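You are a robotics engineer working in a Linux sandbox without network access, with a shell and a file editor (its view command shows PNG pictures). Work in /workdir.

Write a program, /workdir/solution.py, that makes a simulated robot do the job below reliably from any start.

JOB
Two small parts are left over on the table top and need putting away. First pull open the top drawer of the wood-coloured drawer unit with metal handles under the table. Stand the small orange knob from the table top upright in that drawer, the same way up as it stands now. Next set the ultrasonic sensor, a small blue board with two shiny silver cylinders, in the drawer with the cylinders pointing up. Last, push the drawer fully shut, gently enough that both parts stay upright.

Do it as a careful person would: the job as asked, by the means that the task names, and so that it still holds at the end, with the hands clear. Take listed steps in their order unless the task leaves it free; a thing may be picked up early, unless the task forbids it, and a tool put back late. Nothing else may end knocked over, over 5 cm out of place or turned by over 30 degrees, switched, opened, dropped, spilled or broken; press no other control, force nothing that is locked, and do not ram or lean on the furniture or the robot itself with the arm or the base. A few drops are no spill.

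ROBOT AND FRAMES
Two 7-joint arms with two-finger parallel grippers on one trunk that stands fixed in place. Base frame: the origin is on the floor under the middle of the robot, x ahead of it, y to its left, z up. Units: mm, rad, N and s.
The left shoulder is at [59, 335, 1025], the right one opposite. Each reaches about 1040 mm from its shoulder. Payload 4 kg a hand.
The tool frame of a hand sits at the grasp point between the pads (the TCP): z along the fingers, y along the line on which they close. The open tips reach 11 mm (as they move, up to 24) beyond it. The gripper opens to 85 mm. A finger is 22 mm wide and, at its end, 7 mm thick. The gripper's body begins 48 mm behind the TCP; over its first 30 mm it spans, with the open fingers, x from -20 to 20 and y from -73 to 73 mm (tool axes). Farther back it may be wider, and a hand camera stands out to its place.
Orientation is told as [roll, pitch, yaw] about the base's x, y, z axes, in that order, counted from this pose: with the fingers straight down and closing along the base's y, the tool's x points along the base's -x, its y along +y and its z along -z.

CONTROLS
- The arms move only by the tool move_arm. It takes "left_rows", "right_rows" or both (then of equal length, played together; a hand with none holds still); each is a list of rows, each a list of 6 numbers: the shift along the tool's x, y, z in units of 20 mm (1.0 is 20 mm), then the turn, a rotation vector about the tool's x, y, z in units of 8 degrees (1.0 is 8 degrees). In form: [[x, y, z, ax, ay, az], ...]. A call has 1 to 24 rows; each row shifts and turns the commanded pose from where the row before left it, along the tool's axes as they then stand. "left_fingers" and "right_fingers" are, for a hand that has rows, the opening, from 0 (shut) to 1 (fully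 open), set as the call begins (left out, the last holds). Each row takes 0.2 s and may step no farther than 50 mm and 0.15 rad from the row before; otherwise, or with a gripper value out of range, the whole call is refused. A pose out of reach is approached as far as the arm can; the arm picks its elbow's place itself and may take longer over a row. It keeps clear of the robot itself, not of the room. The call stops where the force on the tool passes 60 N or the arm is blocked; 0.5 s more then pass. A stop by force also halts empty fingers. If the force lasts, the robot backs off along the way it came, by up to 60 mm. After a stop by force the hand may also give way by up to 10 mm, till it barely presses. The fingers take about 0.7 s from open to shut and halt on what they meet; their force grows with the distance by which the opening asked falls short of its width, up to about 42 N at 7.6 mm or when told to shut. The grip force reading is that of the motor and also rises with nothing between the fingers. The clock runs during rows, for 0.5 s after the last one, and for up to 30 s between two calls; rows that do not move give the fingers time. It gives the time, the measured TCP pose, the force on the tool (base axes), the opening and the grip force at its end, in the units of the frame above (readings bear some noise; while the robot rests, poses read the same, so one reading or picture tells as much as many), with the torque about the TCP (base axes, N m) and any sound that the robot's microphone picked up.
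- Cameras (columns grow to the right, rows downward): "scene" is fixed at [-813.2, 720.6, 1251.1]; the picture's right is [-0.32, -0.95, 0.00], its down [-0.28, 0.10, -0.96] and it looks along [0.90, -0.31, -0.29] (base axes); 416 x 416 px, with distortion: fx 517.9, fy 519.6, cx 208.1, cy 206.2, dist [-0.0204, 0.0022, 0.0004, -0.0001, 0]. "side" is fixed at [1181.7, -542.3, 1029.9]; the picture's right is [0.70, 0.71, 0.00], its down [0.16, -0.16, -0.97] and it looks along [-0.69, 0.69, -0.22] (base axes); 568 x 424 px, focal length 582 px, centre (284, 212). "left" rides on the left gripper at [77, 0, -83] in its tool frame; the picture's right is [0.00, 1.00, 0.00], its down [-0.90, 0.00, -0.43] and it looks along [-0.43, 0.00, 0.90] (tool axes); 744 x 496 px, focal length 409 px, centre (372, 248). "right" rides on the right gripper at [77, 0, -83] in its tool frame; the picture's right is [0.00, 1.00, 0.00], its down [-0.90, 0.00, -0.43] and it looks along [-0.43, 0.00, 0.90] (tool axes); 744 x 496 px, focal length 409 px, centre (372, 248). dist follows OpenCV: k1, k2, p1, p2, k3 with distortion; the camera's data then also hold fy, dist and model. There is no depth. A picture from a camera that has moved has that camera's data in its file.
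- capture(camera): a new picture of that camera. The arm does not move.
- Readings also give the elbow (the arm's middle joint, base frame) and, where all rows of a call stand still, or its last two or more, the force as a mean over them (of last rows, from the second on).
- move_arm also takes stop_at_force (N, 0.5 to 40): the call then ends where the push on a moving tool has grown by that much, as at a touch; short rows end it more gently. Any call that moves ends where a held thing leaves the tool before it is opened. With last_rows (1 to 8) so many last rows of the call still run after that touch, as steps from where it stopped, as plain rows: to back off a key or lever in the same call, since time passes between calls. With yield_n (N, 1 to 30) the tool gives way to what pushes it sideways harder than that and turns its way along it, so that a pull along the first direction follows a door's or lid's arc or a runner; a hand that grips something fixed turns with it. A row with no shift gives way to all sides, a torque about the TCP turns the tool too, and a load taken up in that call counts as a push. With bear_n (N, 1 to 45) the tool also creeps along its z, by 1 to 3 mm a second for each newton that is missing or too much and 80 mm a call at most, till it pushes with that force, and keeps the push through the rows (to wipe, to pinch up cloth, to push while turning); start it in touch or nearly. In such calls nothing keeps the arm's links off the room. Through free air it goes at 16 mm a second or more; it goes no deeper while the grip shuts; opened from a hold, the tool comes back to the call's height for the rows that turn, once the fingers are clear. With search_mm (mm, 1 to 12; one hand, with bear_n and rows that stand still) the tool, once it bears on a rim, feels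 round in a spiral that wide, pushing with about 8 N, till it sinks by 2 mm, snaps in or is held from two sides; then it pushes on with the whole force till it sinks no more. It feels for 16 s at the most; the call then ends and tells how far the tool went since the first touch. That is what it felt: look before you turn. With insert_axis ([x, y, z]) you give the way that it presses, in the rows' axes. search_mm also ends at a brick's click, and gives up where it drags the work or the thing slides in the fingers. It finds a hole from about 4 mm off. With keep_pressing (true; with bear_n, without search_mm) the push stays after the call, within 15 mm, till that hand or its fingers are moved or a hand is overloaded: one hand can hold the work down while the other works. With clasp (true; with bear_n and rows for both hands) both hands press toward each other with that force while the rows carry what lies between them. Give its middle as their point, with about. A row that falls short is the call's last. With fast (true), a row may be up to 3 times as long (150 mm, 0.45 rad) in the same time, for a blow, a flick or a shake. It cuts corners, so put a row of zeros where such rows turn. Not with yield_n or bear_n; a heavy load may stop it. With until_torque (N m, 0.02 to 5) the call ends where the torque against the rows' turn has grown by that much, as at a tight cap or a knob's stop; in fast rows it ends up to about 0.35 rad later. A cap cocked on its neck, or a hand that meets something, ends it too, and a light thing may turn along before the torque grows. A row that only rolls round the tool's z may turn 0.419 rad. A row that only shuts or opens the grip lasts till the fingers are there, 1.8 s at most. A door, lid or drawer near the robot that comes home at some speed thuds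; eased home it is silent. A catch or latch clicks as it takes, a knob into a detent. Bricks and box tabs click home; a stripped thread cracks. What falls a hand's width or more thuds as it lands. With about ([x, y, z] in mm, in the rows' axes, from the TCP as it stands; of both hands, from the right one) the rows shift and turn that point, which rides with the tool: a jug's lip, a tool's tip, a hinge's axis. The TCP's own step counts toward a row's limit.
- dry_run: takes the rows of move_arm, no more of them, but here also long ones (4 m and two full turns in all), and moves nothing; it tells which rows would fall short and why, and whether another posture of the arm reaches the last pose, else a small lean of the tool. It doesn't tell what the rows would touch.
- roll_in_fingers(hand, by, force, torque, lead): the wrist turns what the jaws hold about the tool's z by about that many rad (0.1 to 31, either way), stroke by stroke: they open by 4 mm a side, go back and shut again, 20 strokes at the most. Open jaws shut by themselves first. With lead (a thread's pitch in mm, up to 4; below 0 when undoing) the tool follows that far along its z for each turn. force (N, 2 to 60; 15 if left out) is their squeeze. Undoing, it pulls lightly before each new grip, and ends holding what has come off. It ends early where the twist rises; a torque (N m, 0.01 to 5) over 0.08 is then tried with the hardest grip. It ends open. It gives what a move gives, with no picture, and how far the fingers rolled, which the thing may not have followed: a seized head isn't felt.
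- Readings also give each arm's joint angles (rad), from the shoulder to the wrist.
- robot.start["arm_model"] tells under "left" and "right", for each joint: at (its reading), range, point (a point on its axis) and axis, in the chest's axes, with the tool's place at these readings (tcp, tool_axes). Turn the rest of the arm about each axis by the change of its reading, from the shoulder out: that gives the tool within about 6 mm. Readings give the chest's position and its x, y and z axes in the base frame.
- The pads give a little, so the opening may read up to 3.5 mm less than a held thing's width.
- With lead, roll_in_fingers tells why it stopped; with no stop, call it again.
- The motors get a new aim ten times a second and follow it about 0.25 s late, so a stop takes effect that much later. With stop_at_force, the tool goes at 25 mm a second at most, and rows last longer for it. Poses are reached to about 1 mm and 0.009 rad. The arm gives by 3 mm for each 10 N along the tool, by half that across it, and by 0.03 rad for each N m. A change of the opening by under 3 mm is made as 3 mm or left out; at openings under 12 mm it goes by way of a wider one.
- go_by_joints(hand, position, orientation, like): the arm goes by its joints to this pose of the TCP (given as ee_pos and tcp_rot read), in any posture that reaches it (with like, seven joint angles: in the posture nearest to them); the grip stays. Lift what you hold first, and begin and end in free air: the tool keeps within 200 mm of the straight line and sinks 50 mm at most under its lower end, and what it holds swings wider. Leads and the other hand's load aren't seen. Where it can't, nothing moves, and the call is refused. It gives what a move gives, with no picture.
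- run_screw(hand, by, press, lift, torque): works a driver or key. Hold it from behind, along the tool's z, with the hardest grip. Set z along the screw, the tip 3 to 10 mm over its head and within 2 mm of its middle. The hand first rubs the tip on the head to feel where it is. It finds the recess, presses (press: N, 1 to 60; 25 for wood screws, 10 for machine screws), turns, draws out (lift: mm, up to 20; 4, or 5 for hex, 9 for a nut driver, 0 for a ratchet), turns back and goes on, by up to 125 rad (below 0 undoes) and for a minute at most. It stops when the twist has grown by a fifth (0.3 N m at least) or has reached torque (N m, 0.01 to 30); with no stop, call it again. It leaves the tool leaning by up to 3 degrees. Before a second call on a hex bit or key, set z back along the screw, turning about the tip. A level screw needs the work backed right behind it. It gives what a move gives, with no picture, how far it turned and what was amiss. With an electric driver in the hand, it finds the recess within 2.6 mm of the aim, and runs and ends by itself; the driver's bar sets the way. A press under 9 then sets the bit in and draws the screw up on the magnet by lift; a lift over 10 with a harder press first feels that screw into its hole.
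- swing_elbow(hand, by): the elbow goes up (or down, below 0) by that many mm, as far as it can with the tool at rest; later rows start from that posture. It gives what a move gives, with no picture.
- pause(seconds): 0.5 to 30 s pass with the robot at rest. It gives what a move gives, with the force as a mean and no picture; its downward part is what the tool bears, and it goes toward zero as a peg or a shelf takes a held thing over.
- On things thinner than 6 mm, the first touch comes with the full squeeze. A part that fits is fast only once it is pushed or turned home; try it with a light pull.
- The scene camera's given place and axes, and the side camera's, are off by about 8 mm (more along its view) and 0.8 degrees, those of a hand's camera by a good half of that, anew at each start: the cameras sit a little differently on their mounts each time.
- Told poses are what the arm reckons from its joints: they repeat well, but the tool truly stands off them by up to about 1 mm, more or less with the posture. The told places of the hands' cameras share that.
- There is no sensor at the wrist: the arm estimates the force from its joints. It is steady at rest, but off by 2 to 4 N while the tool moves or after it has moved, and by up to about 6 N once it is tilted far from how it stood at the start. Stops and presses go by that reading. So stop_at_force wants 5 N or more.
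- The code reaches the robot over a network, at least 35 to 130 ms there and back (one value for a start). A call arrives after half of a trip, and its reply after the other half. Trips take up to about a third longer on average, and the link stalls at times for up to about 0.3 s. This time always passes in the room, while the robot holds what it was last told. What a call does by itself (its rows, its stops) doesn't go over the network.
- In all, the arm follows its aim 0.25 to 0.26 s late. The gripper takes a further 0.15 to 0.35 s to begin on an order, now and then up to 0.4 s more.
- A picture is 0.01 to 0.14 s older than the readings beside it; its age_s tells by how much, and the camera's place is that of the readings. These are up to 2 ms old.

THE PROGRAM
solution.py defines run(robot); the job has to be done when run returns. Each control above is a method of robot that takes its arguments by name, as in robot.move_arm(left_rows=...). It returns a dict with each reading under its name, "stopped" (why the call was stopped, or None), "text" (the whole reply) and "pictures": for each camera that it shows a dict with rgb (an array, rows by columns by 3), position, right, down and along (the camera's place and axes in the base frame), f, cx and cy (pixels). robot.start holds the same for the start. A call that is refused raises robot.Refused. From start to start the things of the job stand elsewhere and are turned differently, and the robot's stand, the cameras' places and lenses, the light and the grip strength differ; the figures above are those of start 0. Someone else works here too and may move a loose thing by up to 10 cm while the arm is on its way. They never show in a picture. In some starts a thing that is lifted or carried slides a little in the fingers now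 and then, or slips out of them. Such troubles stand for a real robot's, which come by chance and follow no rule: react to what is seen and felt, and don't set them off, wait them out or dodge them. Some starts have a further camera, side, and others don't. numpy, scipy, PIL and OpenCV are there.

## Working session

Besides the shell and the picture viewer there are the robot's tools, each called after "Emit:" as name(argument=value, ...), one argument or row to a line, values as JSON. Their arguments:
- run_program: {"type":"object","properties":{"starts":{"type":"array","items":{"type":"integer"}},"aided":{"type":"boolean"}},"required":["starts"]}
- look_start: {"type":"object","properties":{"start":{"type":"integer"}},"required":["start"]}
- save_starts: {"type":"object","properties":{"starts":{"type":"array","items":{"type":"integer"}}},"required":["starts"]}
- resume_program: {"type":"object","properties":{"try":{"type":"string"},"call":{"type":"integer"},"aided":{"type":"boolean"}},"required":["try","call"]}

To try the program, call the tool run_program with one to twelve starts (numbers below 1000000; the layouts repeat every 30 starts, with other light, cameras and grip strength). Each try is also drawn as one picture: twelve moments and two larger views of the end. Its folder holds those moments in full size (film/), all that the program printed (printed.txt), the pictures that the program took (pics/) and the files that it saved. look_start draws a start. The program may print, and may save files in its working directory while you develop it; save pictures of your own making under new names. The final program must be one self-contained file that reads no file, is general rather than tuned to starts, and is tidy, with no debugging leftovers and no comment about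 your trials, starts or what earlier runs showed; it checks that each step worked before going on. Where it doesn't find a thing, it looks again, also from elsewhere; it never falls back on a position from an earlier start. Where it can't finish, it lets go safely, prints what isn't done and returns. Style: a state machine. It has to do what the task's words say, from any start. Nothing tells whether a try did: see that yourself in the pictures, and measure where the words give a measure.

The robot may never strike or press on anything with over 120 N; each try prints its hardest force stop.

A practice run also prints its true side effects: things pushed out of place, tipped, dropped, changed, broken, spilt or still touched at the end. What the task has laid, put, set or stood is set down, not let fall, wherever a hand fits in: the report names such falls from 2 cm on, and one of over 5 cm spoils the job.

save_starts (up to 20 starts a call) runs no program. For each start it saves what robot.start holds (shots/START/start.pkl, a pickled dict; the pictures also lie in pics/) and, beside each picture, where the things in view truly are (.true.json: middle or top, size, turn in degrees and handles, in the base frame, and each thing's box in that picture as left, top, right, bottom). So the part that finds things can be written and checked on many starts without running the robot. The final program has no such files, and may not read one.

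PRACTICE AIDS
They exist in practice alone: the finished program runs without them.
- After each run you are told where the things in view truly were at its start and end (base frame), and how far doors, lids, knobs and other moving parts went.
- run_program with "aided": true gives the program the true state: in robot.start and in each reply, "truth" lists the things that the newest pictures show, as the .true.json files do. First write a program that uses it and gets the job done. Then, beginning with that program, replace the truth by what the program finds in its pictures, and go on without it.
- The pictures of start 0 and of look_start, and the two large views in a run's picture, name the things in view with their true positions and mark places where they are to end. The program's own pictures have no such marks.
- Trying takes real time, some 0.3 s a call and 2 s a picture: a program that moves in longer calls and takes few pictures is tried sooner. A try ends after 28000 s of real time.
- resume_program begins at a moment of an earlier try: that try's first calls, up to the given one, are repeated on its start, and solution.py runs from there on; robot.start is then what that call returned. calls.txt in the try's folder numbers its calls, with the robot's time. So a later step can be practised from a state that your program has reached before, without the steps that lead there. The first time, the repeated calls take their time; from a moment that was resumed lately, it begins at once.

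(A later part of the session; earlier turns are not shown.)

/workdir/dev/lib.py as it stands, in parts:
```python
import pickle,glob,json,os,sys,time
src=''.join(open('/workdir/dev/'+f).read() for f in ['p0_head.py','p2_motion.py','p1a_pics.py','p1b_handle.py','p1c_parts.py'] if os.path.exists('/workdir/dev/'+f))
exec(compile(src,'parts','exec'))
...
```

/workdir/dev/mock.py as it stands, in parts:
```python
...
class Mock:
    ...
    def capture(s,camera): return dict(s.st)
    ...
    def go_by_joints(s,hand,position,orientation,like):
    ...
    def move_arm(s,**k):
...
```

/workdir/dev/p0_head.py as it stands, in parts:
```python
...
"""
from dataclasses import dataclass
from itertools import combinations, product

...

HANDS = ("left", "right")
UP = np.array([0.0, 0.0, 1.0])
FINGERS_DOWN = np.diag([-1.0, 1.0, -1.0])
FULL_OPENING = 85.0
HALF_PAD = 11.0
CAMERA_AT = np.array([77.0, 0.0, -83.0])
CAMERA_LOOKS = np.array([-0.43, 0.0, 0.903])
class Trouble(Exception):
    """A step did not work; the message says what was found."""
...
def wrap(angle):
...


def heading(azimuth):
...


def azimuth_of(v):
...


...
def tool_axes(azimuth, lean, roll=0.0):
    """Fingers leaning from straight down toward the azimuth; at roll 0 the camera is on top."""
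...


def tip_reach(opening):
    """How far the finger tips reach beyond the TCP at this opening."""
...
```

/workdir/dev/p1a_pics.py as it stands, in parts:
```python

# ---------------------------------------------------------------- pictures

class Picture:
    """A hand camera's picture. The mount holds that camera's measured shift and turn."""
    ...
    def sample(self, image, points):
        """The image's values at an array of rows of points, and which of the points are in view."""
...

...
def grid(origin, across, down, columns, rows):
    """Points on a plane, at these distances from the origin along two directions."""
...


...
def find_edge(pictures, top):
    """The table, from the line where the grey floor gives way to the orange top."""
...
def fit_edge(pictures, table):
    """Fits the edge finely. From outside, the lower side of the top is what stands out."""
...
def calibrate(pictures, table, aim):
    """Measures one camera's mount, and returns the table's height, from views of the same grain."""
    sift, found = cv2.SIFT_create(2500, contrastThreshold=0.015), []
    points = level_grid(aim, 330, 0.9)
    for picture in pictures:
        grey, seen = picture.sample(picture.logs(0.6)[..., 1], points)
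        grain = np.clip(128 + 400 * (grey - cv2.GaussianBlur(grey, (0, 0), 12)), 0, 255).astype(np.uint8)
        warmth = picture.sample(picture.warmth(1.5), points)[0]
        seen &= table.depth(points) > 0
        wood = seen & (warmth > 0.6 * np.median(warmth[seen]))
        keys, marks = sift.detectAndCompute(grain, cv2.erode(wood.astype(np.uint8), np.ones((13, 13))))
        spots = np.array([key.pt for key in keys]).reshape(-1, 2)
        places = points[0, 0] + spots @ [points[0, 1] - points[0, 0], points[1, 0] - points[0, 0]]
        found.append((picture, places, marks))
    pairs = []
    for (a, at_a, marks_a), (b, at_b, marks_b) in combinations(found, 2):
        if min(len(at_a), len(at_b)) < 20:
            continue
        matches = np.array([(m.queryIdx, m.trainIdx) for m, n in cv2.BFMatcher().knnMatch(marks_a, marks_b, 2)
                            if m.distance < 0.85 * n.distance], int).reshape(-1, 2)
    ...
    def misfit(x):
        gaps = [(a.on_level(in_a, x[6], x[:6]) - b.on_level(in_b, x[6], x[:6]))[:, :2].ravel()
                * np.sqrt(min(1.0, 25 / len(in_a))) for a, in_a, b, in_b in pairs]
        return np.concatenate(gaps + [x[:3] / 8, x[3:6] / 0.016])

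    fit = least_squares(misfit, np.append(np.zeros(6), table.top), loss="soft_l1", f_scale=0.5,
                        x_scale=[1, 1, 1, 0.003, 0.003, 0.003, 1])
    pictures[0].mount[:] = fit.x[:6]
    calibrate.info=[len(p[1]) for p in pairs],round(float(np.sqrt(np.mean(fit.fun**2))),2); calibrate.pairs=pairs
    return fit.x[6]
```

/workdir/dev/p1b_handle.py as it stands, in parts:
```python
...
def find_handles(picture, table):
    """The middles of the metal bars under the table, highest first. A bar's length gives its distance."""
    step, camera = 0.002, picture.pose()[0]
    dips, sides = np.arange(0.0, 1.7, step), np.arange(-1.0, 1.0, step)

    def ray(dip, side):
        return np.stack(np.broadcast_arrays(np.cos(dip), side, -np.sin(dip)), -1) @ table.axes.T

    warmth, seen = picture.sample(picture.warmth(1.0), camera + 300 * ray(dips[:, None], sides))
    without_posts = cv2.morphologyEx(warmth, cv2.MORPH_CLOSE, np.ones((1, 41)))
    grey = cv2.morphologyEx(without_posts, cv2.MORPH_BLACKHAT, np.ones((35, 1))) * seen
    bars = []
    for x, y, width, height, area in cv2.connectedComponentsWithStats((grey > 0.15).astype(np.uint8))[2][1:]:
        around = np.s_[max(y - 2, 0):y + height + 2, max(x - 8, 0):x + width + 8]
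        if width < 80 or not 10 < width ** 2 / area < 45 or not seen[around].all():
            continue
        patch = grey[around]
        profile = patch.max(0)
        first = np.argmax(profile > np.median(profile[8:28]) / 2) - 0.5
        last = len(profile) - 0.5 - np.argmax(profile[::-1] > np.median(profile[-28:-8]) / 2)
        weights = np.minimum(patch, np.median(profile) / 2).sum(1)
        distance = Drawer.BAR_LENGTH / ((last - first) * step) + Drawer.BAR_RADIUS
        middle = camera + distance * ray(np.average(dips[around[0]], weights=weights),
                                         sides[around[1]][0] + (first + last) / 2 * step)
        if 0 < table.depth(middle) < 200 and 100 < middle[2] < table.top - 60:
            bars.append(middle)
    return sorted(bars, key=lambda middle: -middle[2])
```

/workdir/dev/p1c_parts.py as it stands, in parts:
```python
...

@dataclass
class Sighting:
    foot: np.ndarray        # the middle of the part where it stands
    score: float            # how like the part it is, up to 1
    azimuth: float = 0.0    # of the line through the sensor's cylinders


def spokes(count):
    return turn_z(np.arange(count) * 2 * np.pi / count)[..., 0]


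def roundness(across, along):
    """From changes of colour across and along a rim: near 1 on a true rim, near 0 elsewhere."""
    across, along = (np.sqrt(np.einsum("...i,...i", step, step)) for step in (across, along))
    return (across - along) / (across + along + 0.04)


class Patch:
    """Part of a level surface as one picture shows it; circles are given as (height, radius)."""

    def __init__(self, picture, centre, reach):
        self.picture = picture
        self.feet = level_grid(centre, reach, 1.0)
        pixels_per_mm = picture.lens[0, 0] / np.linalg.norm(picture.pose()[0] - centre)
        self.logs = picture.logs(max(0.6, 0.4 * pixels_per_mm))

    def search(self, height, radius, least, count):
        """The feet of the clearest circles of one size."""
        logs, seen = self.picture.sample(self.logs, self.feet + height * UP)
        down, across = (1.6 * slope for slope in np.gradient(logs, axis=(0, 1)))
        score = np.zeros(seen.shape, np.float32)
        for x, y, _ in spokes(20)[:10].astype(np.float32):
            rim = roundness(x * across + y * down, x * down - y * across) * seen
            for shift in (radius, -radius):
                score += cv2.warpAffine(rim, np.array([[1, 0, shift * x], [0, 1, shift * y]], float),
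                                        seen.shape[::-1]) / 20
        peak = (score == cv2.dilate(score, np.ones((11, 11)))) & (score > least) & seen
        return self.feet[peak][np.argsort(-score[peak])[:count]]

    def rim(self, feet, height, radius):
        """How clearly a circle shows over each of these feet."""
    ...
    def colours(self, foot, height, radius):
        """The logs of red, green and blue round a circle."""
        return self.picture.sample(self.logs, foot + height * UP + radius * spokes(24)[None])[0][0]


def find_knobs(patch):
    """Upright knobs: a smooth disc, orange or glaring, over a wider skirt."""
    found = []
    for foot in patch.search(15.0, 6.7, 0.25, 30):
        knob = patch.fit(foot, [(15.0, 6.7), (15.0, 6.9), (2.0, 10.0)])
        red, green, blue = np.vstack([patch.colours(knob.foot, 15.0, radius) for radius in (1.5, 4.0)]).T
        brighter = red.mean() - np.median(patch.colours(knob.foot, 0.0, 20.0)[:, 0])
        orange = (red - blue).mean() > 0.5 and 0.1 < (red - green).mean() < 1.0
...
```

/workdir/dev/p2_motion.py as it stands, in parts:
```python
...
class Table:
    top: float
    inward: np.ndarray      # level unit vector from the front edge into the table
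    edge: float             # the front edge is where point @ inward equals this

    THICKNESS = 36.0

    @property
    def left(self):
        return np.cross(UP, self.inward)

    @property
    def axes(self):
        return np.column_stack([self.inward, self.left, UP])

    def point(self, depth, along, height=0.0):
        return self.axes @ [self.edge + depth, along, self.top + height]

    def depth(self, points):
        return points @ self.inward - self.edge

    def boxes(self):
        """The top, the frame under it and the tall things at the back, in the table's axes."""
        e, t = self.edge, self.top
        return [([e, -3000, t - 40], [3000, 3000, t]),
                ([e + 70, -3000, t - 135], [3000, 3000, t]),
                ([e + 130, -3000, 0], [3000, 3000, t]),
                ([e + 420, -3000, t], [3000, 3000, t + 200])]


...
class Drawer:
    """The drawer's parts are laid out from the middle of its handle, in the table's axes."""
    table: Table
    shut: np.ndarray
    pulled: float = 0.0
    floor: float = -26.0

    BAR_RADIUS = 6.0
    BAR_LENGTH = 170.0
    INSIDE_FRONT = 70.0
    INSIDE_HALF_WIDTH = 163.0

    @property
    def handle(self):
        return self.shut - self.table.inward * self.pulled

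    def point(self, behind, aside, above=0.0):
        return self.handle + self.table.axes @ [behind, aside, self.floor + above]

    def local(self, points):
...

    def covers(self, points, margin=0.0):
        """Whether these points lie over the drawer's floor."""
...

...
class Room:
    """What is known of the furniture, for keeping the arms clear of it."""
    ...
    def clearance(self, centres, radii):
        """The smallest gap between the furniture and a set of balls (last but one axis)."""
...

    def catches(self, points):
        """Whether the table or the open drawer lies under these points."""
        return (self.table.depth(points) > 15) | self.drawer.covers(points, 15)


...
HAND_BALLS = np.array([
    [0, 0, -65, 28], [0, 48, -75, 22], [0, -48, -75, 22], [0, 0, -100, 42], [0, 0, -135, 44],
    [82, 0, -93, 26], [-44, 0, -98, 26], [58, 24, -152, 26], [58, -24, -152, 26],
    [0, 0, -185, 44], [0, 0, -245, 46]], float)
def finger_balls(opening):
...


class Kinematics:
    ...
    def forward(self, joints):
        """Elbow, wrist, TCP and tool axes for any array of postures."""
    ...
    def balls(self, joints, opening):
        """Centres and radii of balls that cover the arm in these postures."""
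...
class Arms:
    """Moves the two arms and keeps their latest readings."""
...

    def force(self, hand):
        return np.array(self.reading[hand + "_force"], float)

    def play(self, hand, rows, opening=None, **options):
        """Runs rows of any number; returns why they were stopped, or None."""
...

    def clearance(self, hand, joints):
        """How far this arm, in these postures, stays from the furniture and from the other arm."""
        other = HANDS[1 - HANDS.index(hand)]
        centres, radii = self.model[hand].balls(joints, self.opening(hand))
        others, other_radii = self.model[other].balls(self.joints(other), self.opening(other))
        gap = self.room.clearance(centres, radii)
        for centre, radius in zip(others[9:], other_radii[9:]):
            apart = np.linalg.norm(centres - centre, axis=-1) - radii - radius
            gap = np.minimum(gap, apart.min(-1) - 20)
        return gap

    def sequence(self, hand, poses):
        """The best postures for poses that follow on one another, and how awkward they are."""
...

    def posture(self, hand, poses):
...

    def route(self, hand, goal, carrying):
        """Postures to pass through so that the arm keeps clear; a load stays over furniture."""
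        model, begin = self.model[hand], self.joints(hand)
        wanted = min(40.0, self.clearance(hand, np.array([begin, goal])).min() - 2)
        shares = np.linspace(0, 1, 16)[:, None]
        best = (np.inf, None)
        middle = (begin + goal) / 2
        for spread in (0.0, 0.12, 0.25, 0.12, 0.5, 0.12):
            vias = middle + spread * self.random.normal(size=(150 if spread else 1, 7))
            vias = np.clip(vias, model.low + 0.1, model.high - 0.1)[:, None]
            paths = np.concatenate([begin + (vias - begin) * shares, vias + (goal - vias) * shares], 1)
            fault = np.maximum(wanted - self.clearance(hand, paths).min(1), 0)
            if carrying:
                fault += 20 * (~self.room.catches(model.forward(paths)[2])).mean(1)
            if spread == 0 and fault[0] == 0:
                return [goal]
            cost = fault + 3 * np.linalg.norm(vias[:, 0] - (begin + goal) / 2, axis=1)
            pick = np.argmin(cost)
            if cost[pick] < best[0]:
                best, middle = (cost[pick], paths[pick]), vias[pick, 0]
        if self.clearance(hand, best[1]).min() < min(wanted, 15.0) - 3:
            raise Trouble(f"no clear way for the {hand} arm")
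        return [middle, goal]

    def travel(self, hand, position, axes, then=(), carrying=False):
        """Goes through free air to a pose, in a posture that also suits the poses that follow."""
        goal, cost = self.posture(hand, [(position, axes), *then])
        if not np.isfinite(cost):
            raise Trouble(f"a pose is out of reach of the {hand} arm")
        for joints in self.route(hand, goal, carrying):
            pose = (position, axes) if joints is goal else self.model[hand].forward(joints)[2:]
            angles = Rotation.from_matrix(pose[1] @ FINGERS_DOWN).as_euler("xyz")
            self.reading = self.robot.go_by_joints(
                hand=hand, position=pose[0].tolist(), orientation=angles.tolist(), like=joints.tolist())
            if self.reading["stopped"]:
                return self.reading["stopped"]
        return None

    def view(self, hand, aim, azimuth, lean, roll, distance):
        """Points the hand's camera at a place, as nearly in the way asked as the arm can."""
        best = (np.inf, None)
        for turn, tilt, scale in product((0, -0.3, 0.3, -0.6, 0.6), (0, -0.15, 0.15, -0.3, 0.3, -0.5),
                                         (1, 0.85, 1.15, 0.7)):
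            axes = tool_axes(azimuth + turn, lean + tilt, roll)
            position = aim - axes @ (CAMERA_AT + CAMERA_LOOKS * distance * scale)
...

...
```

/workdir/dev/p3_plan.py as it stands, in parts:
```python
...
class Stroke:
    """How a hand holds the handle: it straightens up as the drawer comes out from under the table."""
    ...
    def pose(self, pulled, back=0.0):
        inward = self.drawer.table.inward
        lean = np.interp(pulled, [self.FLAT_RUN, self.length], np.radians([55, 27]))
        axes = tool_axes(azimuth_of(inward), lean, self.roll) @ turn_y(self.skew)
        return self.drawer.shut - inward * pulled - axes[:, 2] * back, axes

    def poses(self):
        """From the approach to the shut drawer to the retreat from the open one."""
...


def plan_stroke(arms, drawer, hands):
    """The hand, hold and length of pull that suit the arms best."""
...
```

```bash
cd /workdir/dev && python3 - <<'E'
s=open('p0_head.py').read()
s=s.replace("from dataclasses import dataclass\n","from collections import Counter\nfrom dataclasses import dataclass, replace\n")
open('p0_head.py','w').write(s)

s=open('p2_motion.py').read()
s=s.replace('''    def point(self, depth, along, height=0.0):''','''    @property
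    def azimuth(self):
        return azimuth_of(self.inward)

    def point(self, depth, along, height=0.0):''')
s=s.replace("[e + 70, -3000, t - 135]","[e + 65, -3000, t - 135]").replace("[e + 130, -3000, 0]","[e + 125, -3000, 0]")
s=s.replace('''    pulled: float = 0.0
    floor: float = -26.0

''','''    pulled: float = 0.0

    FLOOR = -26.0
''').replace("self.floor","self.FLOOR")
s=s.replace("return (self.table.depth(points) > 15) | self.drawer.covers(points, 15)","return (self.table.depth(points) > 15) | self.drawer.covers(points, 35)")
a=s.index("    def force(self, hand):"); b=s.index("    def clearance(self, hand, joints):")
s=s[:a]+'''    def play(self, hand, rows, **options):
        """Runs rows of any number; returns why they were stopped, or None."""
        rows = np.asarray(rows, float).tolist()
        for first in range(0, len(rows), 24):
            self.reading = self.robot.move_arm(**{hand + "_rows": rows[first:first + 24]}, **options)
            if self.reading["stopped"]:
                return self.reading["stopped"]
        return None

    def grip(self, hand, opening):
        """Sets the fingers; returns the opening that they reach."""
        self.play(hand, np.zeros((4, 6)), **{hand + "_fingers": min(opening / FULL_OPENING, 1.0)})
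        return self.opening(hand)

    def rows_to(self, hand, position, axes, step):
        begin = self.axes(hand)
        shift = position - self.position(hand)
        turn = np.zeros(3) if axes is None else Rotation.from_matrix(begin.T @ axes).as_rotvec()
        count = int(max(np.linalg.norm(shift) / step, np.linalg.norm(turn) / 0.08)) + 1
        frames = begin @ Rotation.from_rotvec(np.outer(np.arange(count) / count, turn)).as_matrix()
        return np.hstack([shift @ frames / 20, np.tile(turn / np.radians(8), (count, 1))]) / count

    def slide(self, hand, position, axes=None, step=15.0):
        """Moves the tool on a straight line, so many mm to a row."""
        stopped = self.play(hand, self.rows_to(hand, position, axes, step))
        if stopped or np.linalg.norm(self.position(hand) - position) > 8:
            raise Trouble(stopped or f"the {hand} hand fell short of its aim")

    def feel(self, hand, position, axes=None, step=2.0, force=6.0):
        """Moves the tool slowly on a straight line; tells whether it was stopped on the way."""
        return bool(self.play(hand, self.rows_to(hand, position, axes, step), stop_at_force=force))

'''+s[b:]
a=s.index("    def route(self, hand, goal, carrying):")
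s=s[:a]+'''    def route(self, hand, goal, carrying):
        """Postures that lead clear of everything to the goal, or None. A load stays over furniture."""
        model, begin = self.model[hand], self.joints(hand)
        ends = np.array([begin, goal])
        wanted = min(40.0, self.clearance(hand, ends).min() - 2)
        ceiling = model.forward(ends)[2][:, 2].max() + 15
        shares = np.linspace(0, 1, 16)[:, None]
        best, middle = (np.inf, None), ends.mean(0)
        for spread in (0.0, 0.12, 0.25, 0.12, 0.5, 0.12, 0.06):
            vias = middle + spread * self.random.normal(size=(150 if spread else 1, 7))
            vias = np.clip(vias, model.low + 0.1, model.high - 0.1)[:, None]
            paths = np.concatenate([begin + (vias - begin) * shares, vias + (goal - vias) * shares], 1)
            fault = np.maximum(wanted - self.clearance(hand, paths).min(1), 0)
            if carrying:
                _, _, tcp, axes = model.forward(paths)
                fault += 40 * (~self.room.catches(tcp)).mean(1)
                fault += 0.1 * np.maximum(tcp[..., 2].max(1) - ceiling, 0)
                fault += 20 * np.maximum(np.abs(axes[..., 2, 1]).max(1) - 0.25, 0)
            if spread == 0 and fault[0] == 0:
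                return [goal]
            cost = fault + 3 * np.linalg.norm(vias[:, 0] - ends.mean(0), axis=1)
            pick = np.argmin(cost)
            if cost[pick] < best[0]:
                best, middle = (cost[pick], paths[pick]), vias[pick, 0]
        return [middle, goal] if self.clearance(hand, best[1]).min() > min(wanted, 18.0) - 3 else None

    def swing(self, hand, goal, pose=None, splits=3):
        """Goes by the joints to a posture; a way that is too bowed for one move is halved."""
        model, begin = self.model[hand], self.joints(hand)
        shares = np.linspace(0, 1, 12)[:, None]
        way = model.forward(begin + (goal - begin) * shares)[2]
        bow = np.linalg.norm(way - way[0] - (way[-1] - way[0]) * shares, axis=1).max()
        sag = way[[0, -1], 2].min() - way[:, 2].min()
        if (bow < 160 and sag < 35) or not splits:
            position, axes = pose or model.forward(goal)[2:]
            angles = Rotation.from_matrix(axes @ FINGERS_DOWN).as_euler("xyz")
            try:
                self.reading = self.robot.go_by_joints(
                    hand=hand, position=position.tolist(), orientation=angles.tolist(), like=goal.tolist())
            except self.robot.Refused:
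                if not splits:
                    raise
            else:
                if self.reading["stopped"]:
                    raise Trouble(self.reading["stopped"])
                return
        self.swing(hand, (begin + goal) / 2, None, splits - 1)
        self.swing(hand, goal, pose, splits - 1)

    def travel(self, hand, position, axes, then=(), carrying=False):
        """Goes through free air to a pose, in a posture that also suits the poses that follow."""
        goal, cost = self.posture(hand, [(position, axes), *then])
        if not np.isfinite(cost):
            raise Trouble(f"a pose is out of reach of the {hand} arm")
        route = self.route(hand, goal, carrying) or self.route(hand, goal, carrying)
        if route is None and not carrying:
            for joints in self.route(hand, self.posture(hand, [self.rest(hand)])[0], False) or []:
                self.swing(hand, joints)
            route = self.route(hand, goal, False)
        if route is None:
            raise Trouble(f"no clear way for the {hand} arm")
        for joints in route:
            self.swing(hand, joints, (position, axes) if joints is goal else None)

    def view(self, hand, aim, azimuth, lean, roll, distance):
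        """Points the hand's camera at a place, as nearly in the way asked as the arm can."""
        best = (np.inf, None)
        for turn, tilt, scale in product((0, -0.3, 0.3, -0.6, 0.6), (0, -0.15, 0.15, -0.3, 0.3, -0.5, 0.5),
                                         (1, 0.85, 1.15, 0.7)):
            cost = 3 * turn ** 2 + 8 * tilt ** 2 + 6 * (scale - 1) ** 2
            if cost < best[0]:
                axes = tool_axes(azimuth + turn, lean + tilt, roll)
                position = aim - axes @ (CAMERA_AT + CAMERA_LOOKS * distance * scale)
                joints, awkward = self.posture(hand, [(position, axes)])
                if cost + awkward < best[0] and self.clearance(hand, joints) > 40:
                    best = (cost + awkward, (position, axes))
        if best[1] is None:
            raise Trouble(f"the {hand} camera cannot be brought to a view")
        self.travel(hand, *best[1])

    def rest(self, hand):
        """A pose out of the way, high on the arm's own side."""
        shoulder = self.model[hand].shoulder
        azimuth = 0.7 * np.sign(shoulder[1])
        return shoulder + 400 * heading(azimuth) + 20 * UP, tool_axes(azimuth, 0.2)

    def park(self, hand):
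        if np.linalg.norm(self.rest(hand)[0] - self.position(hand)) > 20:
            self.travel(hand, *self.rest(hand))
'''
s=s.replace("other = HANDS[1 - HANDS.index(hand)]","other = OTHER[hand]")
open('p2_motion.py','w').write(s)
s=open('p0_head.py').read()
s=s.replace('HANDS = ("left", "right")\n','HANDS = ("left", "right")\nOTHER = {"left": "right", "right": "left"}\n')
open('p0_head.py','w').write(s)

s=open('p1a_pics.py').read()
s='\n'.join(l for l in s.split('\n') if 'calibrate.info' not in l)
s=s.replace("""        seen &= table.depth(points) > 0
""","""        seen &= table.depth(points) > 0
        if not seen.any():
            return None
""")
open('p1a_pics.py','w').write(s)
s=open('p1b_handle.py').read()
s=s.replace("if 0 < table.depth(middle) < 200","if table.depth(middle) < 200")
open('p1b_handle.py','w').write(s)

s=open('p1c_parts.py').read()
s=s.replace('''        return self.picture.sample(self.logs, foot + height * UP + radius * spokes(24)[None])[0][0]
''','''        return self.picture.sample(self.logs, foot + height * UP + radius * spokes(24)[None])[0][0]

    def clutter(self, points):
        """The share of these points where the colour is not that of the bare surface."""
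        logs, seen = self.picture.sample(self.logs, self.feet[::4, ::4])
        bare = np.median(logs[seen], axis=0)
        logs, seen = self.picture.sample(self.logs, points)
        tint = np.linalg.norm(np.diff(logs - bare, axis=-1), axis=-1)
        return float(np.mean(np.where(seen, np.clip((tint - 0.2) / 0.2, 0, 1), 0.3)))
''')
s+='''

@dataclass
class Part:
    name: str
    find: object            # finds it, standing upright, in a patch
    holds: list             # (turn from its azimuth or None if round, width, opening, cost)
    seen: Sighting = None
    stowed: bool = False


def make_parts():
    quarter = np.pi / 2
    return [Part("knob", find_knobs, [(None, 20.0, 42.0, 0.0)]),
            Part("sensor", find_sensors, [(quarter, 43.0, 65.0, 0.0), (-quarter, 43.0, 65.0, 0.0),
                                          (0.0, 18.0, 48.0, 1.5), (np.pi, 18.0, 48.0, 1.5)])]
'''
open('p1c_parts.py','w').write(s)

s=open('p3_plan.py').read()
s=s.replace("""        inward = self.drawer.table.inward
        lean""","""        table = self.drawer.table
        lean""").replace("tool_axes(azimuth_of(inward), lean","tool_axes(table.azimuth, lean").replace("self.drawer.shut - inward * pulled","self.drawer.shut - table.inward * pulled")
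s=s.rstrip('\n')+'''


@dataclass
class Grasp:
    """A hand's hold on a part that stands on a level surface, the finger tips just clear of it."""
    hand: str
    foot: np.ndarray
    azimuth: float
    lean: float
    width: float
    opening: float

    TIP_GAP = 3.0

    def pose(self, up=0.0, back=0.0):
        axes = tool_axes(self.azimuth, self.lean)
        corner = (self.foot + (self.TIP_GAP + up) * UP
                  - heading(self.azimuth) * HALF_PAD * np.cos(2 * self.lean))
        return corner - axes @ [-HALF_PAD, 0.0, tip_reach(self.width) + back], axes

    def touch_down(self):
        """How far below its pose the hand is when the open fingers meet the surface."""
        return self.TIP_GAP + (tip_reach(self.width) - tip_reach(self.opening)) * np.cos(self.lean)

    def footprint(self):
        """Points of the surface that the fingers cover on their way in."""
        aside = np.linspace(self.width / 2 + 7, self.opening / 2 + 12, 6)
        return grid(self.foot, heading(self.azimuth), heading(self.azimuth + np.pi / 2),
                    np.arange(-26.0, 15.0, 4.0), np.concatenate([aside, -aside]))

    def gap(self, room):
        """How far the hand stays from the furniture on its way in, the surface left out."""
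        position, axes = self.pose()
        way = position - np.outer([0, 40, 80, 130], axes[:, 2])[:, None]
        fingers = finger_balls(self.opening)
        return min(room.clearance(way + HAND_BALLS[:, :3] @ axes.T, HAND_BALLS[:, 3]).min(),
                   room.clearance(way + 30 * UP + fingers[:, :3] @ axes.T, fingers[:, 3]).min() + 10)

    def cost(self, arms):
        """How tight and awkward this hold is; infinite if it cannot be taken."""
        gap = self.gap(arms.room)
        if gap < 5:
            return np.inf
        path, awkward = arms.sequence(self.hand, [self.pose(back=110), self.pose()])
        centres, radii = arms.model[self.hand].balls(path, self.opening)
        if arms.room.clearance(centres[:, -8:], radii[-8:]).min() < 10:
            return np.inf
        stretch = arms.model[self.hand].stretch(*self.pose())
        return awkward + 0.1 * max(35 - gap, 0) + 30 * max(stretch - 0.95, 0)


def cheapest(options, further_cost):
    """The best of some (cost, option) pairs once a further, slow cost is added, with its whole cost."""
    best = (np.inf, None)
    for cost, option in sorted(options, key=lambda pair: pair[0]):
        if cost >= best[0]:
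            break
        cost += further_cost(option)
        if cost < best[0]:
            best = (cost, option)
    return best


def placings(arms, grasp, feet):
    """The same hold at other feet, each turned in several ways, with a cost for the turn."""
    shoulder = arms.model[grasp.hand].shoulder
    for cost, foot in feet:
        for turn in np.radians(np.arange(-60, 61, 20)):
            yield cost + 0.05 * abs(turn), replace(grasp, foot=foot, azimuth=azimuth_of(foot - shoulder) + turn)


def plan_stow(arms, grasp, taken):
    """Where in the drawer a part that is held like this is best set down, and at what cost."""
    drawer, feet = arms.room.drawer, []
    for behind, aside in product(range(120, 260, 15), range(-100, 101, 25)):
        foot = drawer.point(behind, aside)
        if all(np.linalg.norm(foot - other) > 85 for other in taken):
            feet.append((0.01 * max(drawer.table.depth(foot) + 40, 0) + 0.003 * abs(abs(aside) - 50), foot))
    return cheapest(placings(arms, grasp, feet), lambda place: place.cost(arms))


def plan_grasp(arms, part, patch, hands, taken, failed):
    """The best hold on a part, given what lies round it and where it has to go."""
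    options, stow_costs = [], {}
    for hand, (turn, width, opening, cost) in product(hands, part.holds):
        outward = azimuth_of(part.seen.foot - arms.model[hand].shoulder)
        azimuths = outward + np.radians(np.arange(-100, 101, 20)) if turn is None else [part.seen.azimuth + turn]
        for azimuth in azimuths:
            grasp = Grasp(hand, part.seen.foot, azimuth, 0.0, width, opening)
            extra = 12 * patch.clutter(grasp.footprint()) + 0.2 * abs(wrap(azimuth - outward))
            extra += sum(4 * np.cos(azimuth - other.azimuth) ** 8 for other in failed
                         if np.linalg.norm(other.foot - grasp.foot) < 15)
            options += [(cost + extra + abs(lean - 25) / 20, replace(grasp, lean=np.radians(lean)))
                        for lean in range(5, 56, 5)]

    def further_cost(grasp):
        cost, key = grasp.cost(arms), (grasp.hand, grasp.lean, grasp.width)
        if np.isfinite(cost) and key not in stow_costs:
            stow_costs[key] = min(plan_stow(arms, grasp, taken)[0], 8.0)
        return cost + stow_costs.get(key, 0.0)

    return cheapest(options, further_cost)[1]
'''
open('p3_plan.py','w').write(s)
E
cat > p4_job.py <<'E'


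# ---------------------------------------------------------------- the job

class Job:
    """A state machine. Each state is a method that returns the next state, or raises Trouble."""

    USUAL_TABLE_HEIGHT = 750.0      # only to aim the first views; the height is then measured
    CARRY_HEIGHT = 40.0
    VISITS = 8                      # of one state for one part, before the job is given up

    def __init__(self, robot):
        self.robot = robot
        self.room = Room()
        self.arms = Arms(robot, self.room)
        self.mounts = {hand: np.zeros(6) for hand in HANDS}
        self.hands = []             # those whose cameras have been measured
        self.hand = HANDS[0]        # the one at work
        self.overview = []
        self.parts = make_parts()
        self.stroke = None
        self.grasp = None
        self.failed_grasps = []
        self.on_handle = False
        self.holding = False
        self.opened = False
        self.shut = False
        self.visits = Counter()

    @property
    def table(self):
        return self.room.table

    @property
    def drawer(self):
        return self.room.drawer

    @property
    def part(self):
        """The first part that is not yet put away, or None."""
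        return next((part for part in self.parts if not part.stowed), None)

    def run(self):
        state = self.find_table
        while state:
            key = (state.__name__, self.part and self.part.name)
            self.visits[key] += 1
            if self.visits[key] > self.VISITS:
                state = self.give_up
            try:
                state = state()
            except (Trouble, self.robot.Refused) as trouble:
                print(f"{state.__name__}: {trouble}")
                state = self.recover

    # ------------------------------------------------------------ looking

    def picture(self, hand, shots=None):
        shots = shots or self.robot.capture(camera=hand)["pictures"]
        return Picture(shots[hand], self.mounts[hand], self.arms.position(hand),
                       self.arms.axes(hand), self.arms.opening(hand))

    def use(self, hand):
        self.arms.park(OTHER[hand])
        self.hand = hand

    def look(self, aim, lean, distance, azimuth=None, roll=0.0, hands=None):
        """A picture of a place, by the nearest hand that can take it. Lean and roll are in degrees."""
        def remoteness(hand):
            return np.linalg.norm(self.arms.model[hand].shoulder - aim) - 100 * (hand == self.hand)

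        for hand in sorted(hands or self.hands, key=remoteness):
            toward = azimuth_of(aim - self.arms.model[hand].shoulder) if azimuth is None else azimuth
            pose = self.arms.viewpoint(hand, aim, toward, np.radians(lean), np.radians(roll), distance)
            if pose:
                self.use(hand)
                self.arms.travel(hand, *pose)
                if self.arms.opening(hand) < 60:
                    self.arms.grip(hand, 70)
                return self.picture(hand)
        return None

    def in_drawer(self, foot):
        return foot[2] < self.table.top - 50

    def spot(self, part, picture, centre, reach):
        """The best sighting of an upright part near a place on the table or in the drawer, or None."""
        found = part.find(Patch(picture, centre, reach)) if picture else []
        if self.in_drawer(centre):
            found = [seen for seen in found if self.drawer.covers(seen.foot)]
        else:
            found = [seen for seen in found if 0 < self.table.depth(seen.foot) < 450]
        return max(found, key=lambda seen: seen.score, default=None)

    def drawer_middle(self):
        """The middle of as much of the drawer's floor as is out from under the table."""
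        return self.drawer.point((Drawer.INSIDE_FRONT - self.table.depth(self.drawer.handle)) / 2, 0.0)

    def taken(self):
        return [part.seen.foot for part in self.parts if part.stowed]

    # ------------------------------------------------------------ states: the table and the drawer

    def find_table(self):
        if self.visits["find_table", self.part.name] == 1:
            pictures = [self.picture(hand, self.robot.start["pictures"]) for hand in HANDS]
        else:
            pictures = []
            for hand, turn in product(HANDS, (-0.7, 0.0, 0.7)):
                aim = self.arms.model[hand].shoulder * [1, 0.5, 0] + 650 * heading(turn)
                pictures.append(self.look(aim + self.USUAL_TABLE_HEIGHT * UP, 45, 480, hands=[hand]))
        self.room.table = find_edge([picture for picture in pictures if picture], self.USUAL_TABLE_HEIGHT)
        if not self.table:
            raise Trouble("the table's edge is not in sight")
        return self.measure_table

    def measure_table(self):
        """Three views by each hand that reaches the table give its height and the cameras' mounts."""
        heights, self.hands, self.overview = [], [], []
        shift = (0, 120, -120)[(self.visits["measure_table", self.part.name] - 1) % 3]
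        for hand in HANDS:
            shoulder = self.arms.model[hand].shoulder
            if self.table.depth(shoulder) < -800:
                continue
            ahead = shoulder * [1, 0.6, 1] @ self.table.left
            for along in (ahead + shift, ahead + shift - 150 * np.sign(shoulder[1])):
                aim = self.table.point(100, along)
                pictures = [self.look(aim, lean, distance, roll=roll, hands=[hand])
                            for lean, roll, distance in ((55, 0, 400), (20, 80, 320), (20, -80, 320))]
                height = all(pictures) and calibrate(pictures, self.table, aim)
                if height:
                    heights.append(height)
                    self.hands.append(hand)
                    self.overview += [(picture, aim) for picture in pictures]
                    break
        if not heights or np.ptp(heights) > 8:
            raise Trouble("the views of the table do not agree on its height")
        self.table.top = float(np.mean(heights))
        self.room.table = fit_edge([picture for picture, _ in self.overview], self.table) or self.table
        return self.find_handle

    def top_handle(self, aim, lean, distance):
        picture = self.look(aim, lean, distance, self.table.azimuth)
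        return next(iter(find_handles(picture, self.table)), None) if picture else None

    def find_handle(self):
        """Looks along under the table for the highest handle, then nearer till two views agree."""
        if self.drawer:
            aims = [self.drawer.handle] * 2
        else:
            ahead = heading(0) * self.table.edge @ self.table.left / 2
            aims = [self.table.point(100, ahead + along, -250) for along in (-100, 150, -350, 400, -600)]
        for aim in aims:
            bar = self.top_handle(aim, 60, 400)
            for lean, distance in ((75, 240), (62, 300), (70, 270)):
                if bar is None:
                    break
                before, bar = bar, self.top_handle(bar, lean, distance)
                if bar is not None and np.linalg.norm(bar - before) < 8:
                    return self.note_handle((2 * bar + before) / 3)
        raise Trouble("the top drawer's handle is not in sight")

    def note_handle(self, bar):
        if self.stroke and self.drawer.pulled > 0:
            self.drawer.pulled = max((self.drawer.shut - bar) @ self.table.inward, 0.0)
            self.drawer.shut = bar + self.table.inward * self.drawer.pulled
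        else:
            self.room.drawer = Drawer(self.table, bar)
            self.stroke = plan_stroke(self.arms, self.drawer, self.hands)
        return self.shut_drawer if self.opened else self.open_drawer

    def take_handle(self):
        arms, stroke, pulled = self.arms, self.stroke, self.drawer.pulled
        self.use(stroke.hand)
        way = stroke.poses() if pulled < stroke.length / 2 else stroke.poses()[::-1]
        arms.travel(self.hand, *stroke.pose(pulled, 80), then=way[1:])
        arms.grip(self.hand, 36)
        self.on_handle = True
        if arms.feel(self.hand, *stroke.pose(pulled), step=6, force=12):
            raise Trouble("the fingers met something on their way to the handle")
        arms.grip(self.hand, 0)
        self.check_handle()

    def check_handle(self):
        if not 7 < self.arms.opening(self.hand) < 16:
            raise Trouble("the handle is not in the fingers")

    def draw(self, pulled, step):
        """Moves the held drawer till it stands out by this much."""
        try:
            self.arms.slide(self.hand, *self.stroke.pose(pulled), step=step)
        finally:
            self.drawer.pulled = (self.drawer.shut - self.arms.position(self.hand)) @ self.table.inward
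        self.check_handle()

    def leave_handle(self):
        self.arms.grip(self.hand, 30)
        self.on_handle = False
        self.back_away(70)

    def back_away(self, distance):
        arms = self.arms
        arms.slide(self.hand, arms.position(self.hand) - distance * arms.axes(self.hand)[:, 2])

    def open_drawer(self):
        self.take_handle()
        if self.drawer.pulled < Stroke.FLAT_RUN:
            self.draw(Stroke.FLAT_RUN, 10)
        self.draw(self.stroke.length, 12)
        self.opened = True
        self.leave_handle()
        return self.find_part

    def shut_drawer(self):
        """Pushes slowly, and the last of the way by feel, till the drawer goes no farther."""
        self.take_handle()
        for pulled, step in ((Stroke.FLAT_RUN, 8), (15.0, 6)):
            if self.drawer.pulled > pulled:
                self.draw(pulled, step)
        home = self.arms.feel(self.hand, *self.stroke.pose(-15), step=1.5, force=14)
        self.drawer.pulled = (self.drawer.shut - self.arms.position(self.hand)) @ self.table.inward
        if not home or self.drawer.pulled > 4:
            raise Trouble("the drawer did not come home")
        self.leave_handle()
        return self.check_drawer

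    def check_drawer(self):
        """Sees that the drawer has stayed where it was pushed."""
        for lean, distance in ((75, 240), (62, 300), (70, 270)):
            bar = self.top_handle(self.drawer.handle, lean, distance)
            if bar is not None and np.linalg.norm(bar - self.drawer.shut) < 6:
                self.shut = True
                return self.finish
        raise Trouble("the handle is not seen where the shut drawer has it")

    # ------------------------------------------------------------ states: the parts

    def hints(self, part):
        """Places where the part may be: where it was, then what earlier and new pictures suggest."""
        if part.seen:
            yield part.seen.foot
        else:
            found = [self.spot(part, picture, aim, 350) for picture, aim in self.overview]
            for seen in sorted(filter(None, found), key=lambda seen: -seen.score)[:2]:
                yield seen.foot
        middle = self.drawer.shut @ self.table.left
        places = [self.drawer_middle()] + [self.table.point(160, middle + along) for along in (0, 300, -250, 600)]
        for lean, place in product((30, 50), places):
            seen = self.spot(part, self.look(place, lean, 360), place, 330)
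            if seen:
                yield seen.foot

    def find_part(self):
        part = self.part
        for hint in self.hints(part):
            for _ in range(2):
                picture = self.look(hint, 25, 270)
                seen = self.spot(part, picture, hint, 140)
                if not seen:
                    break
                part.seen, far_off, hint = seen, np.linalg.norm(seen.foot - hint) > 50, seen.foot
                if not far_off:
                    self.grasp = plan_grasp(self.arms, part, Patch(picture, seen.foot, 100), self.hands,
                                            self.taken(), self.failed_grasps)
                    if self.grasp:
                        return self.approach_part
                    print(f"No hand can take the {part.name} where it is.")
                    return self.give_up
        print(f"The {part.name} is nowhere to be seen.")
        return self.give_up

    def follow_part(self, tolerance):
        """Looks whether the part is still before the fingers, and aims the grasp at it anew."""
        part, grasp = self.part, self.grasp
        seen = self.spot(part, self.picture(self.hand), part.seen.foot, 45)
        turn = seen and wrap(2 * (seen.azimuth - part.seen.azimuth)) / 2
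        if not seen or np.linalg.norm(seen.foot - part.seen.foot) > tolerance or abs(turn) > 0.15:
            raise Trouble(f"the {part.name} is not seen where it was")
        part.seen = seen
        grasp.foot, grasp.azimuth = seen.foot, grasp.azimuth + turn

    def approach_part(self):
        arms, grasp = self.arms, self.grasp
        self.use(grasp.hand)
        arms.travel(self.hand, *grasp.pose(back=110), then=[grasp.pose()])
        arms.grip(self.hand, grasp.opening)
        self.follow_part(12)
        arms.slide(self.hand, *grasp.pose(up=15, back=12))
        self.follow_part(6)
        return self.take_part

    def take_part(self):
        """Feels for the surface on both sides of the part, rises a little, grips and lifts."""
        arms, grasp = self.arms, self.grasp
        self.failed_grasps.append(grasp)
        touched = arms.feel(self.hand, *grasp.pose(up=-14))
        height = arms.position(self.hand)[2] - grasp.pose()[0][2] + grasp.touch_down()
        if not touched or height > 5:
            raise Trouble("the fingers did not come down on the bare surface")
        arms.slide(self.hand, *grasp.pose(up=height))
        width = arms.grip(self.hand, 0)
        if abs(width - grasp.width) > 4.5:
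            arms.grip(self.hand, grasp.opening)
            raise Trouble(f"the fingers closed to {width:.0f} mm, which is not the {self.part.name}")
        self.failed_grasps.pop()
        self.holding = True
        arms.slide(self.hand, *grasp.pose(up=self.CARRY_HEIGHT), step=10)
        return self.carry_part

    def check_hold(self):
        if self.arms.opening(self.hand) < 10:
            raise Trouble(f"the {self.part.name} is no longer in the fingers")

    def carry_part(self):
        """Carries the part low over the table, and past its edge only where the drawer lies below."""
        arms = self.arms
        self.check_hold()
        place = plan_stow(arms, self.grasp, self.taken())[1]
        if not place:
            raise Trouble(f"the {self.part.name} cannot be set in the drawer as it is held")
        way = [place.pose(back=130), place.pose()]
        here = arms.position(self.hand)
        aside = self.drawer.local(here)[1]
        if self.table.depth(here) > 0 and abs(aside) > 130:
            foot = self.table.point(50, self.drawer.shut @ self.table.left + 70 * np.sign(aside))
            stop = replace(place, foot=foot).pose(up=self.CARRY_HEIGHT)
            if np.isfinite(arms.posture(self.hand, [stop, *way])[1]):
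                arms.travel(self.hand, *stop, then=way, carrying=True)
        arms.travel(self.hand, *way[0], then=way[1:], carrying=True)
        self.check_hold()
        self.grasp = place
        return self.set_part_down

    def set_part_down(self):
        """Lowers the part till it stands on the surface, and only then lets go."""
        arms, place, part = self.arms, self.grasp, self.part
        arms.slide(self.hand, *place.pose(up=10, back=10))
        touched = arms.feel(self.hand, *place.pose(up=-10))
        self.check_hold()
        if not touched or arms.position(self.hand)[2] > place.pose(up=14)[0][2]:
            raise Trouble(f"the {part.name} did not come to stand")
        arms.grip(self.hand, arms.opening(self.hand) + 18)
        self.holding = False
        part.seen = Sighting(place.foot, 0.0)
        part.stowed = self.in_drawer(place.foot)
        self.back_away(130)
        return self.check_parts

    def check_parts(self):
        """Sees that all that has been put away stands upright in the drawer."""
        picture = self.picture(self.hand)
        for part in self.parts:
            if part.stowed:
                seen = self.spot(part, picture, part.seen.foot, 60)
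                for lean, distance in ((25, 260), (40, 300)):
                    seen = seen or self.spot(part, self.look(part.seen.foot, lean, distance), part.seen.foot, 100)
                part.seen, part.stowed = seen or part.seen, bool(seen)
        return self.find_part if self.part else self.shut_drawer

    # ------------------------------------------------------------ states: endings and mishaps

    def recover(self):
        """Frees the hand and takes the job up again at the step that failed."""
        arms = self.arms
        if self.on_handle:
            self.leave_handle()
            return self.find_handle
        if self.holding and arms.grip(self.hand, 0) < 10:
            self.holding = False
            below = arms.position(self.hand)
            over_table = self.table.depth(below) > 0 and not self.in_drawer(below)
            self.part.seen = Sighting(np.append(below[:2], self.table.top) if over_table
                                      else self.drawer_middle(), 0.0)
        if self.table and arms.clearance(self.hand, arms.joints(self.hand)) < 30:
            self.back_away(70)
        if self.holding:
            return self.carry_part
        if not self.table:
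            return self.find_table
        if not self.hands:
            return self.measure_table
        if self.opened and self.part:
            return self.find_part
        return self.find_handle

    def give_up(self):
        """Sets down what is held, lets go and stands clear."""
        arms = self.arms
        try:
            if self.on_handle:
                self.leave_handle()
            if self.holding:
                arms.feel(self.hand, arms.position(self.hand) - 350 * UP, step=4)
                arms.grip(self.hand, arms.opening(self.hand) + 18)
                self.back_away(70)
        except (Trouble, self.robot.Refused) as trouble:
            print(f"give_up: {trouble}")
        return self.finish()

    def finish(self):
        for hand in (self.hand, OTHER[self.hand]):
            try:
                self.arms.park(hand)
            except (Trouble, self.robot.Refused) as trouble:
                print(f"finish: {trouble}")
        steps = [("opening the drawer", self.opened),
                 *((f"putting the {part.name} away", part.stowed) for part in self.parts),
                 ("shutting the drawer", self.shut)]
        undone = [step for step, done in steps if not done]
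        print("Not done: " + ", ".join(undone) + "." if undone else "The job is done.")


def run(robot):
    Job(robot).run()
E
python3 - <<'E'
s=open('/workdir/dev/p2_motion.py').read()
s=s.replace('''    def view(self, hand, aim, azimuth, lean, roll, distance):
        """Points the hand's camera at a place, as nearly in the way asked as the arm can."""''','''    def viewpoint(self, hand, aim, azimuth, lean, roll, distance):
        """A pose that points the camera at a place as nearly in the way asked as can be, or None."""''')
s=s.replace('''                if cost + awkward < best[0] and self.clearance(hand, joints) > 40:
                    best = (cost + awkward, (position, axes))
        if best[1] is None:
            raise Trouble(f"the {hand} camera cannot be brought to a view")
        self.travel(hand, *best[1])
''','''                if cost + awkward < best[0] and self.room.clearance(
                        *self.model[hand].balls(joints, FULL_OPENING)) > 40:
                    best = (cost + awkward, (position, axes))
        return best[1]
''')
open('/workdir/dev/p2_motion.py','w').write(s)
E
cat > spy.py <<'E'


# ---- dev logging
import builtins,pickle,time,traceback
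def log(*a): builtins.print(*a,file=open('log.txt','a'))
def print(*a): log('!!',*a); builtins.print(*[str(x)[:110] for x in a])
class Spy:
    def __init__(s,r):
        s.r=r; s.start=r.start; s.Refused=r.Refused; s.last=r.start; s.n=0; s.truth=None
    def __getattr__(s,n):
        def f(**k):
            try: o=getattr(s.r,n)(**k)
            except s.Refused as e: log('   REFUSED',n,str(e)[:100],k.get('position'),k.get('like')); raise
            s.last=o; s.n+=1; s.truth=o.get('truth',s.truth)
            if n in('move_arm','go_by_joints'):
                h=k.get('hand') or ('left' if 'left_rows' in k else 'right')
                log('  ',s.n,n[:2],h[0],o['time_s'],o[h+'_ee_pos'],'F',o[h+'_force'],'op',o[h+'_opening'],o[h+'_grip_force'],'q',np.round(o[h+'_joint angles'],2).tolist(),'dq',round(float(np.abs(np.array(k['like'])-o[h+'_joint angles']).max()),2) if 'like' in k else '',(o['stopped'] or '')[:90],o.get('heard') or '')
            return o
        return f
STATES='find_table measure_table find_handle open_drawer shut_drawer check_drawer find_part approach_part take_part carry_part set_part_down check_parts recover give_up finish'.split()
class Dev(Job):
    cnt=0; tag=''
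    def picture(s,hand,shots=None):
        p=super().picture(hand,shots)
        if not shots:
            pickle.dump(dict(pic=dict(s.robot.last['pictures'][hand]),hand=hand,tag=s.tag,truth=s.robot.last.get('truth'),pos=s.arms.position(hand),axes=s.arms.axes(hand),op=s.arms.opening(hand),mount=s.mounts[hand].copy(),table=s.table and (s.table.top,s.table.inward,s.table.edge)),open(f'c{s.cnt:02d}_{s.tag}.pkl','wb')); log('   pic',s.cnt); s.cnt+=1
        return p
    def spot(s,part,picture,centre,reach):
        r=super().spot(part,picture,centre,reach); log('   spot',part.name,np.round(centre),r and (r.foot.round(1).tolist(),round(r.score,2),round(float(np.degrees(r.azimuth))))); return r
    def top_handle(s,*a):
        r=super().top_handle(*a); log('   bar',None if r is None else r.round(1)); return r
def traced(name):
    def f(s):
        s.tag=name; g=s.grasp; t=time.process_time()
        log('STATE',name,(g.hand,g.foot.round().tolist(),round(float(np.degrees(g.azimuth))),round(float(np.degrees(g.lean))),g.width,'gap',round(float(g.gap(s.room)))) if name in('approach_part','set_part_down') else (s.stroke.hand,round(s.stroke.roll),s.stroke.skew,s.stroke.length,s.drawer.shut.round(1)) if name=='open_drawer' else (round(s.table.top,1),round(float(np.degrees(s.table.azimuth)),2),round(s.table.edge,1),s.hands) if name=='find_handle' else '')
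        try: return getattr(Job,name)(s)
        finally: log('   cpu',round(time.process_time()-t,1))
    f.__name__=name; return f
for n in STATES: setattr(Dev,n,traced(n))
def run(robot):
    try: Dev(Spy(robot)).run()
    except Exception: log(traceback.format_exc()); raise
E
cat > build.sh <<'E'
#!/bin/bash
cd /workdir/dev; cat p0_head.py p2_motion.py p1a_pics.py p1b_handle.py p1c_parts.py p3_plan.py p4_job.py "$@" > ../solution.py; python3 -m py_compile ../solution.py && wc -l ../solution.py; python3 -m pyflakes ../solution.py 2>/dev/null
E
chmod +x build.sh; ./build.sh spy.py
```

```text
1325 ../solution.py
```

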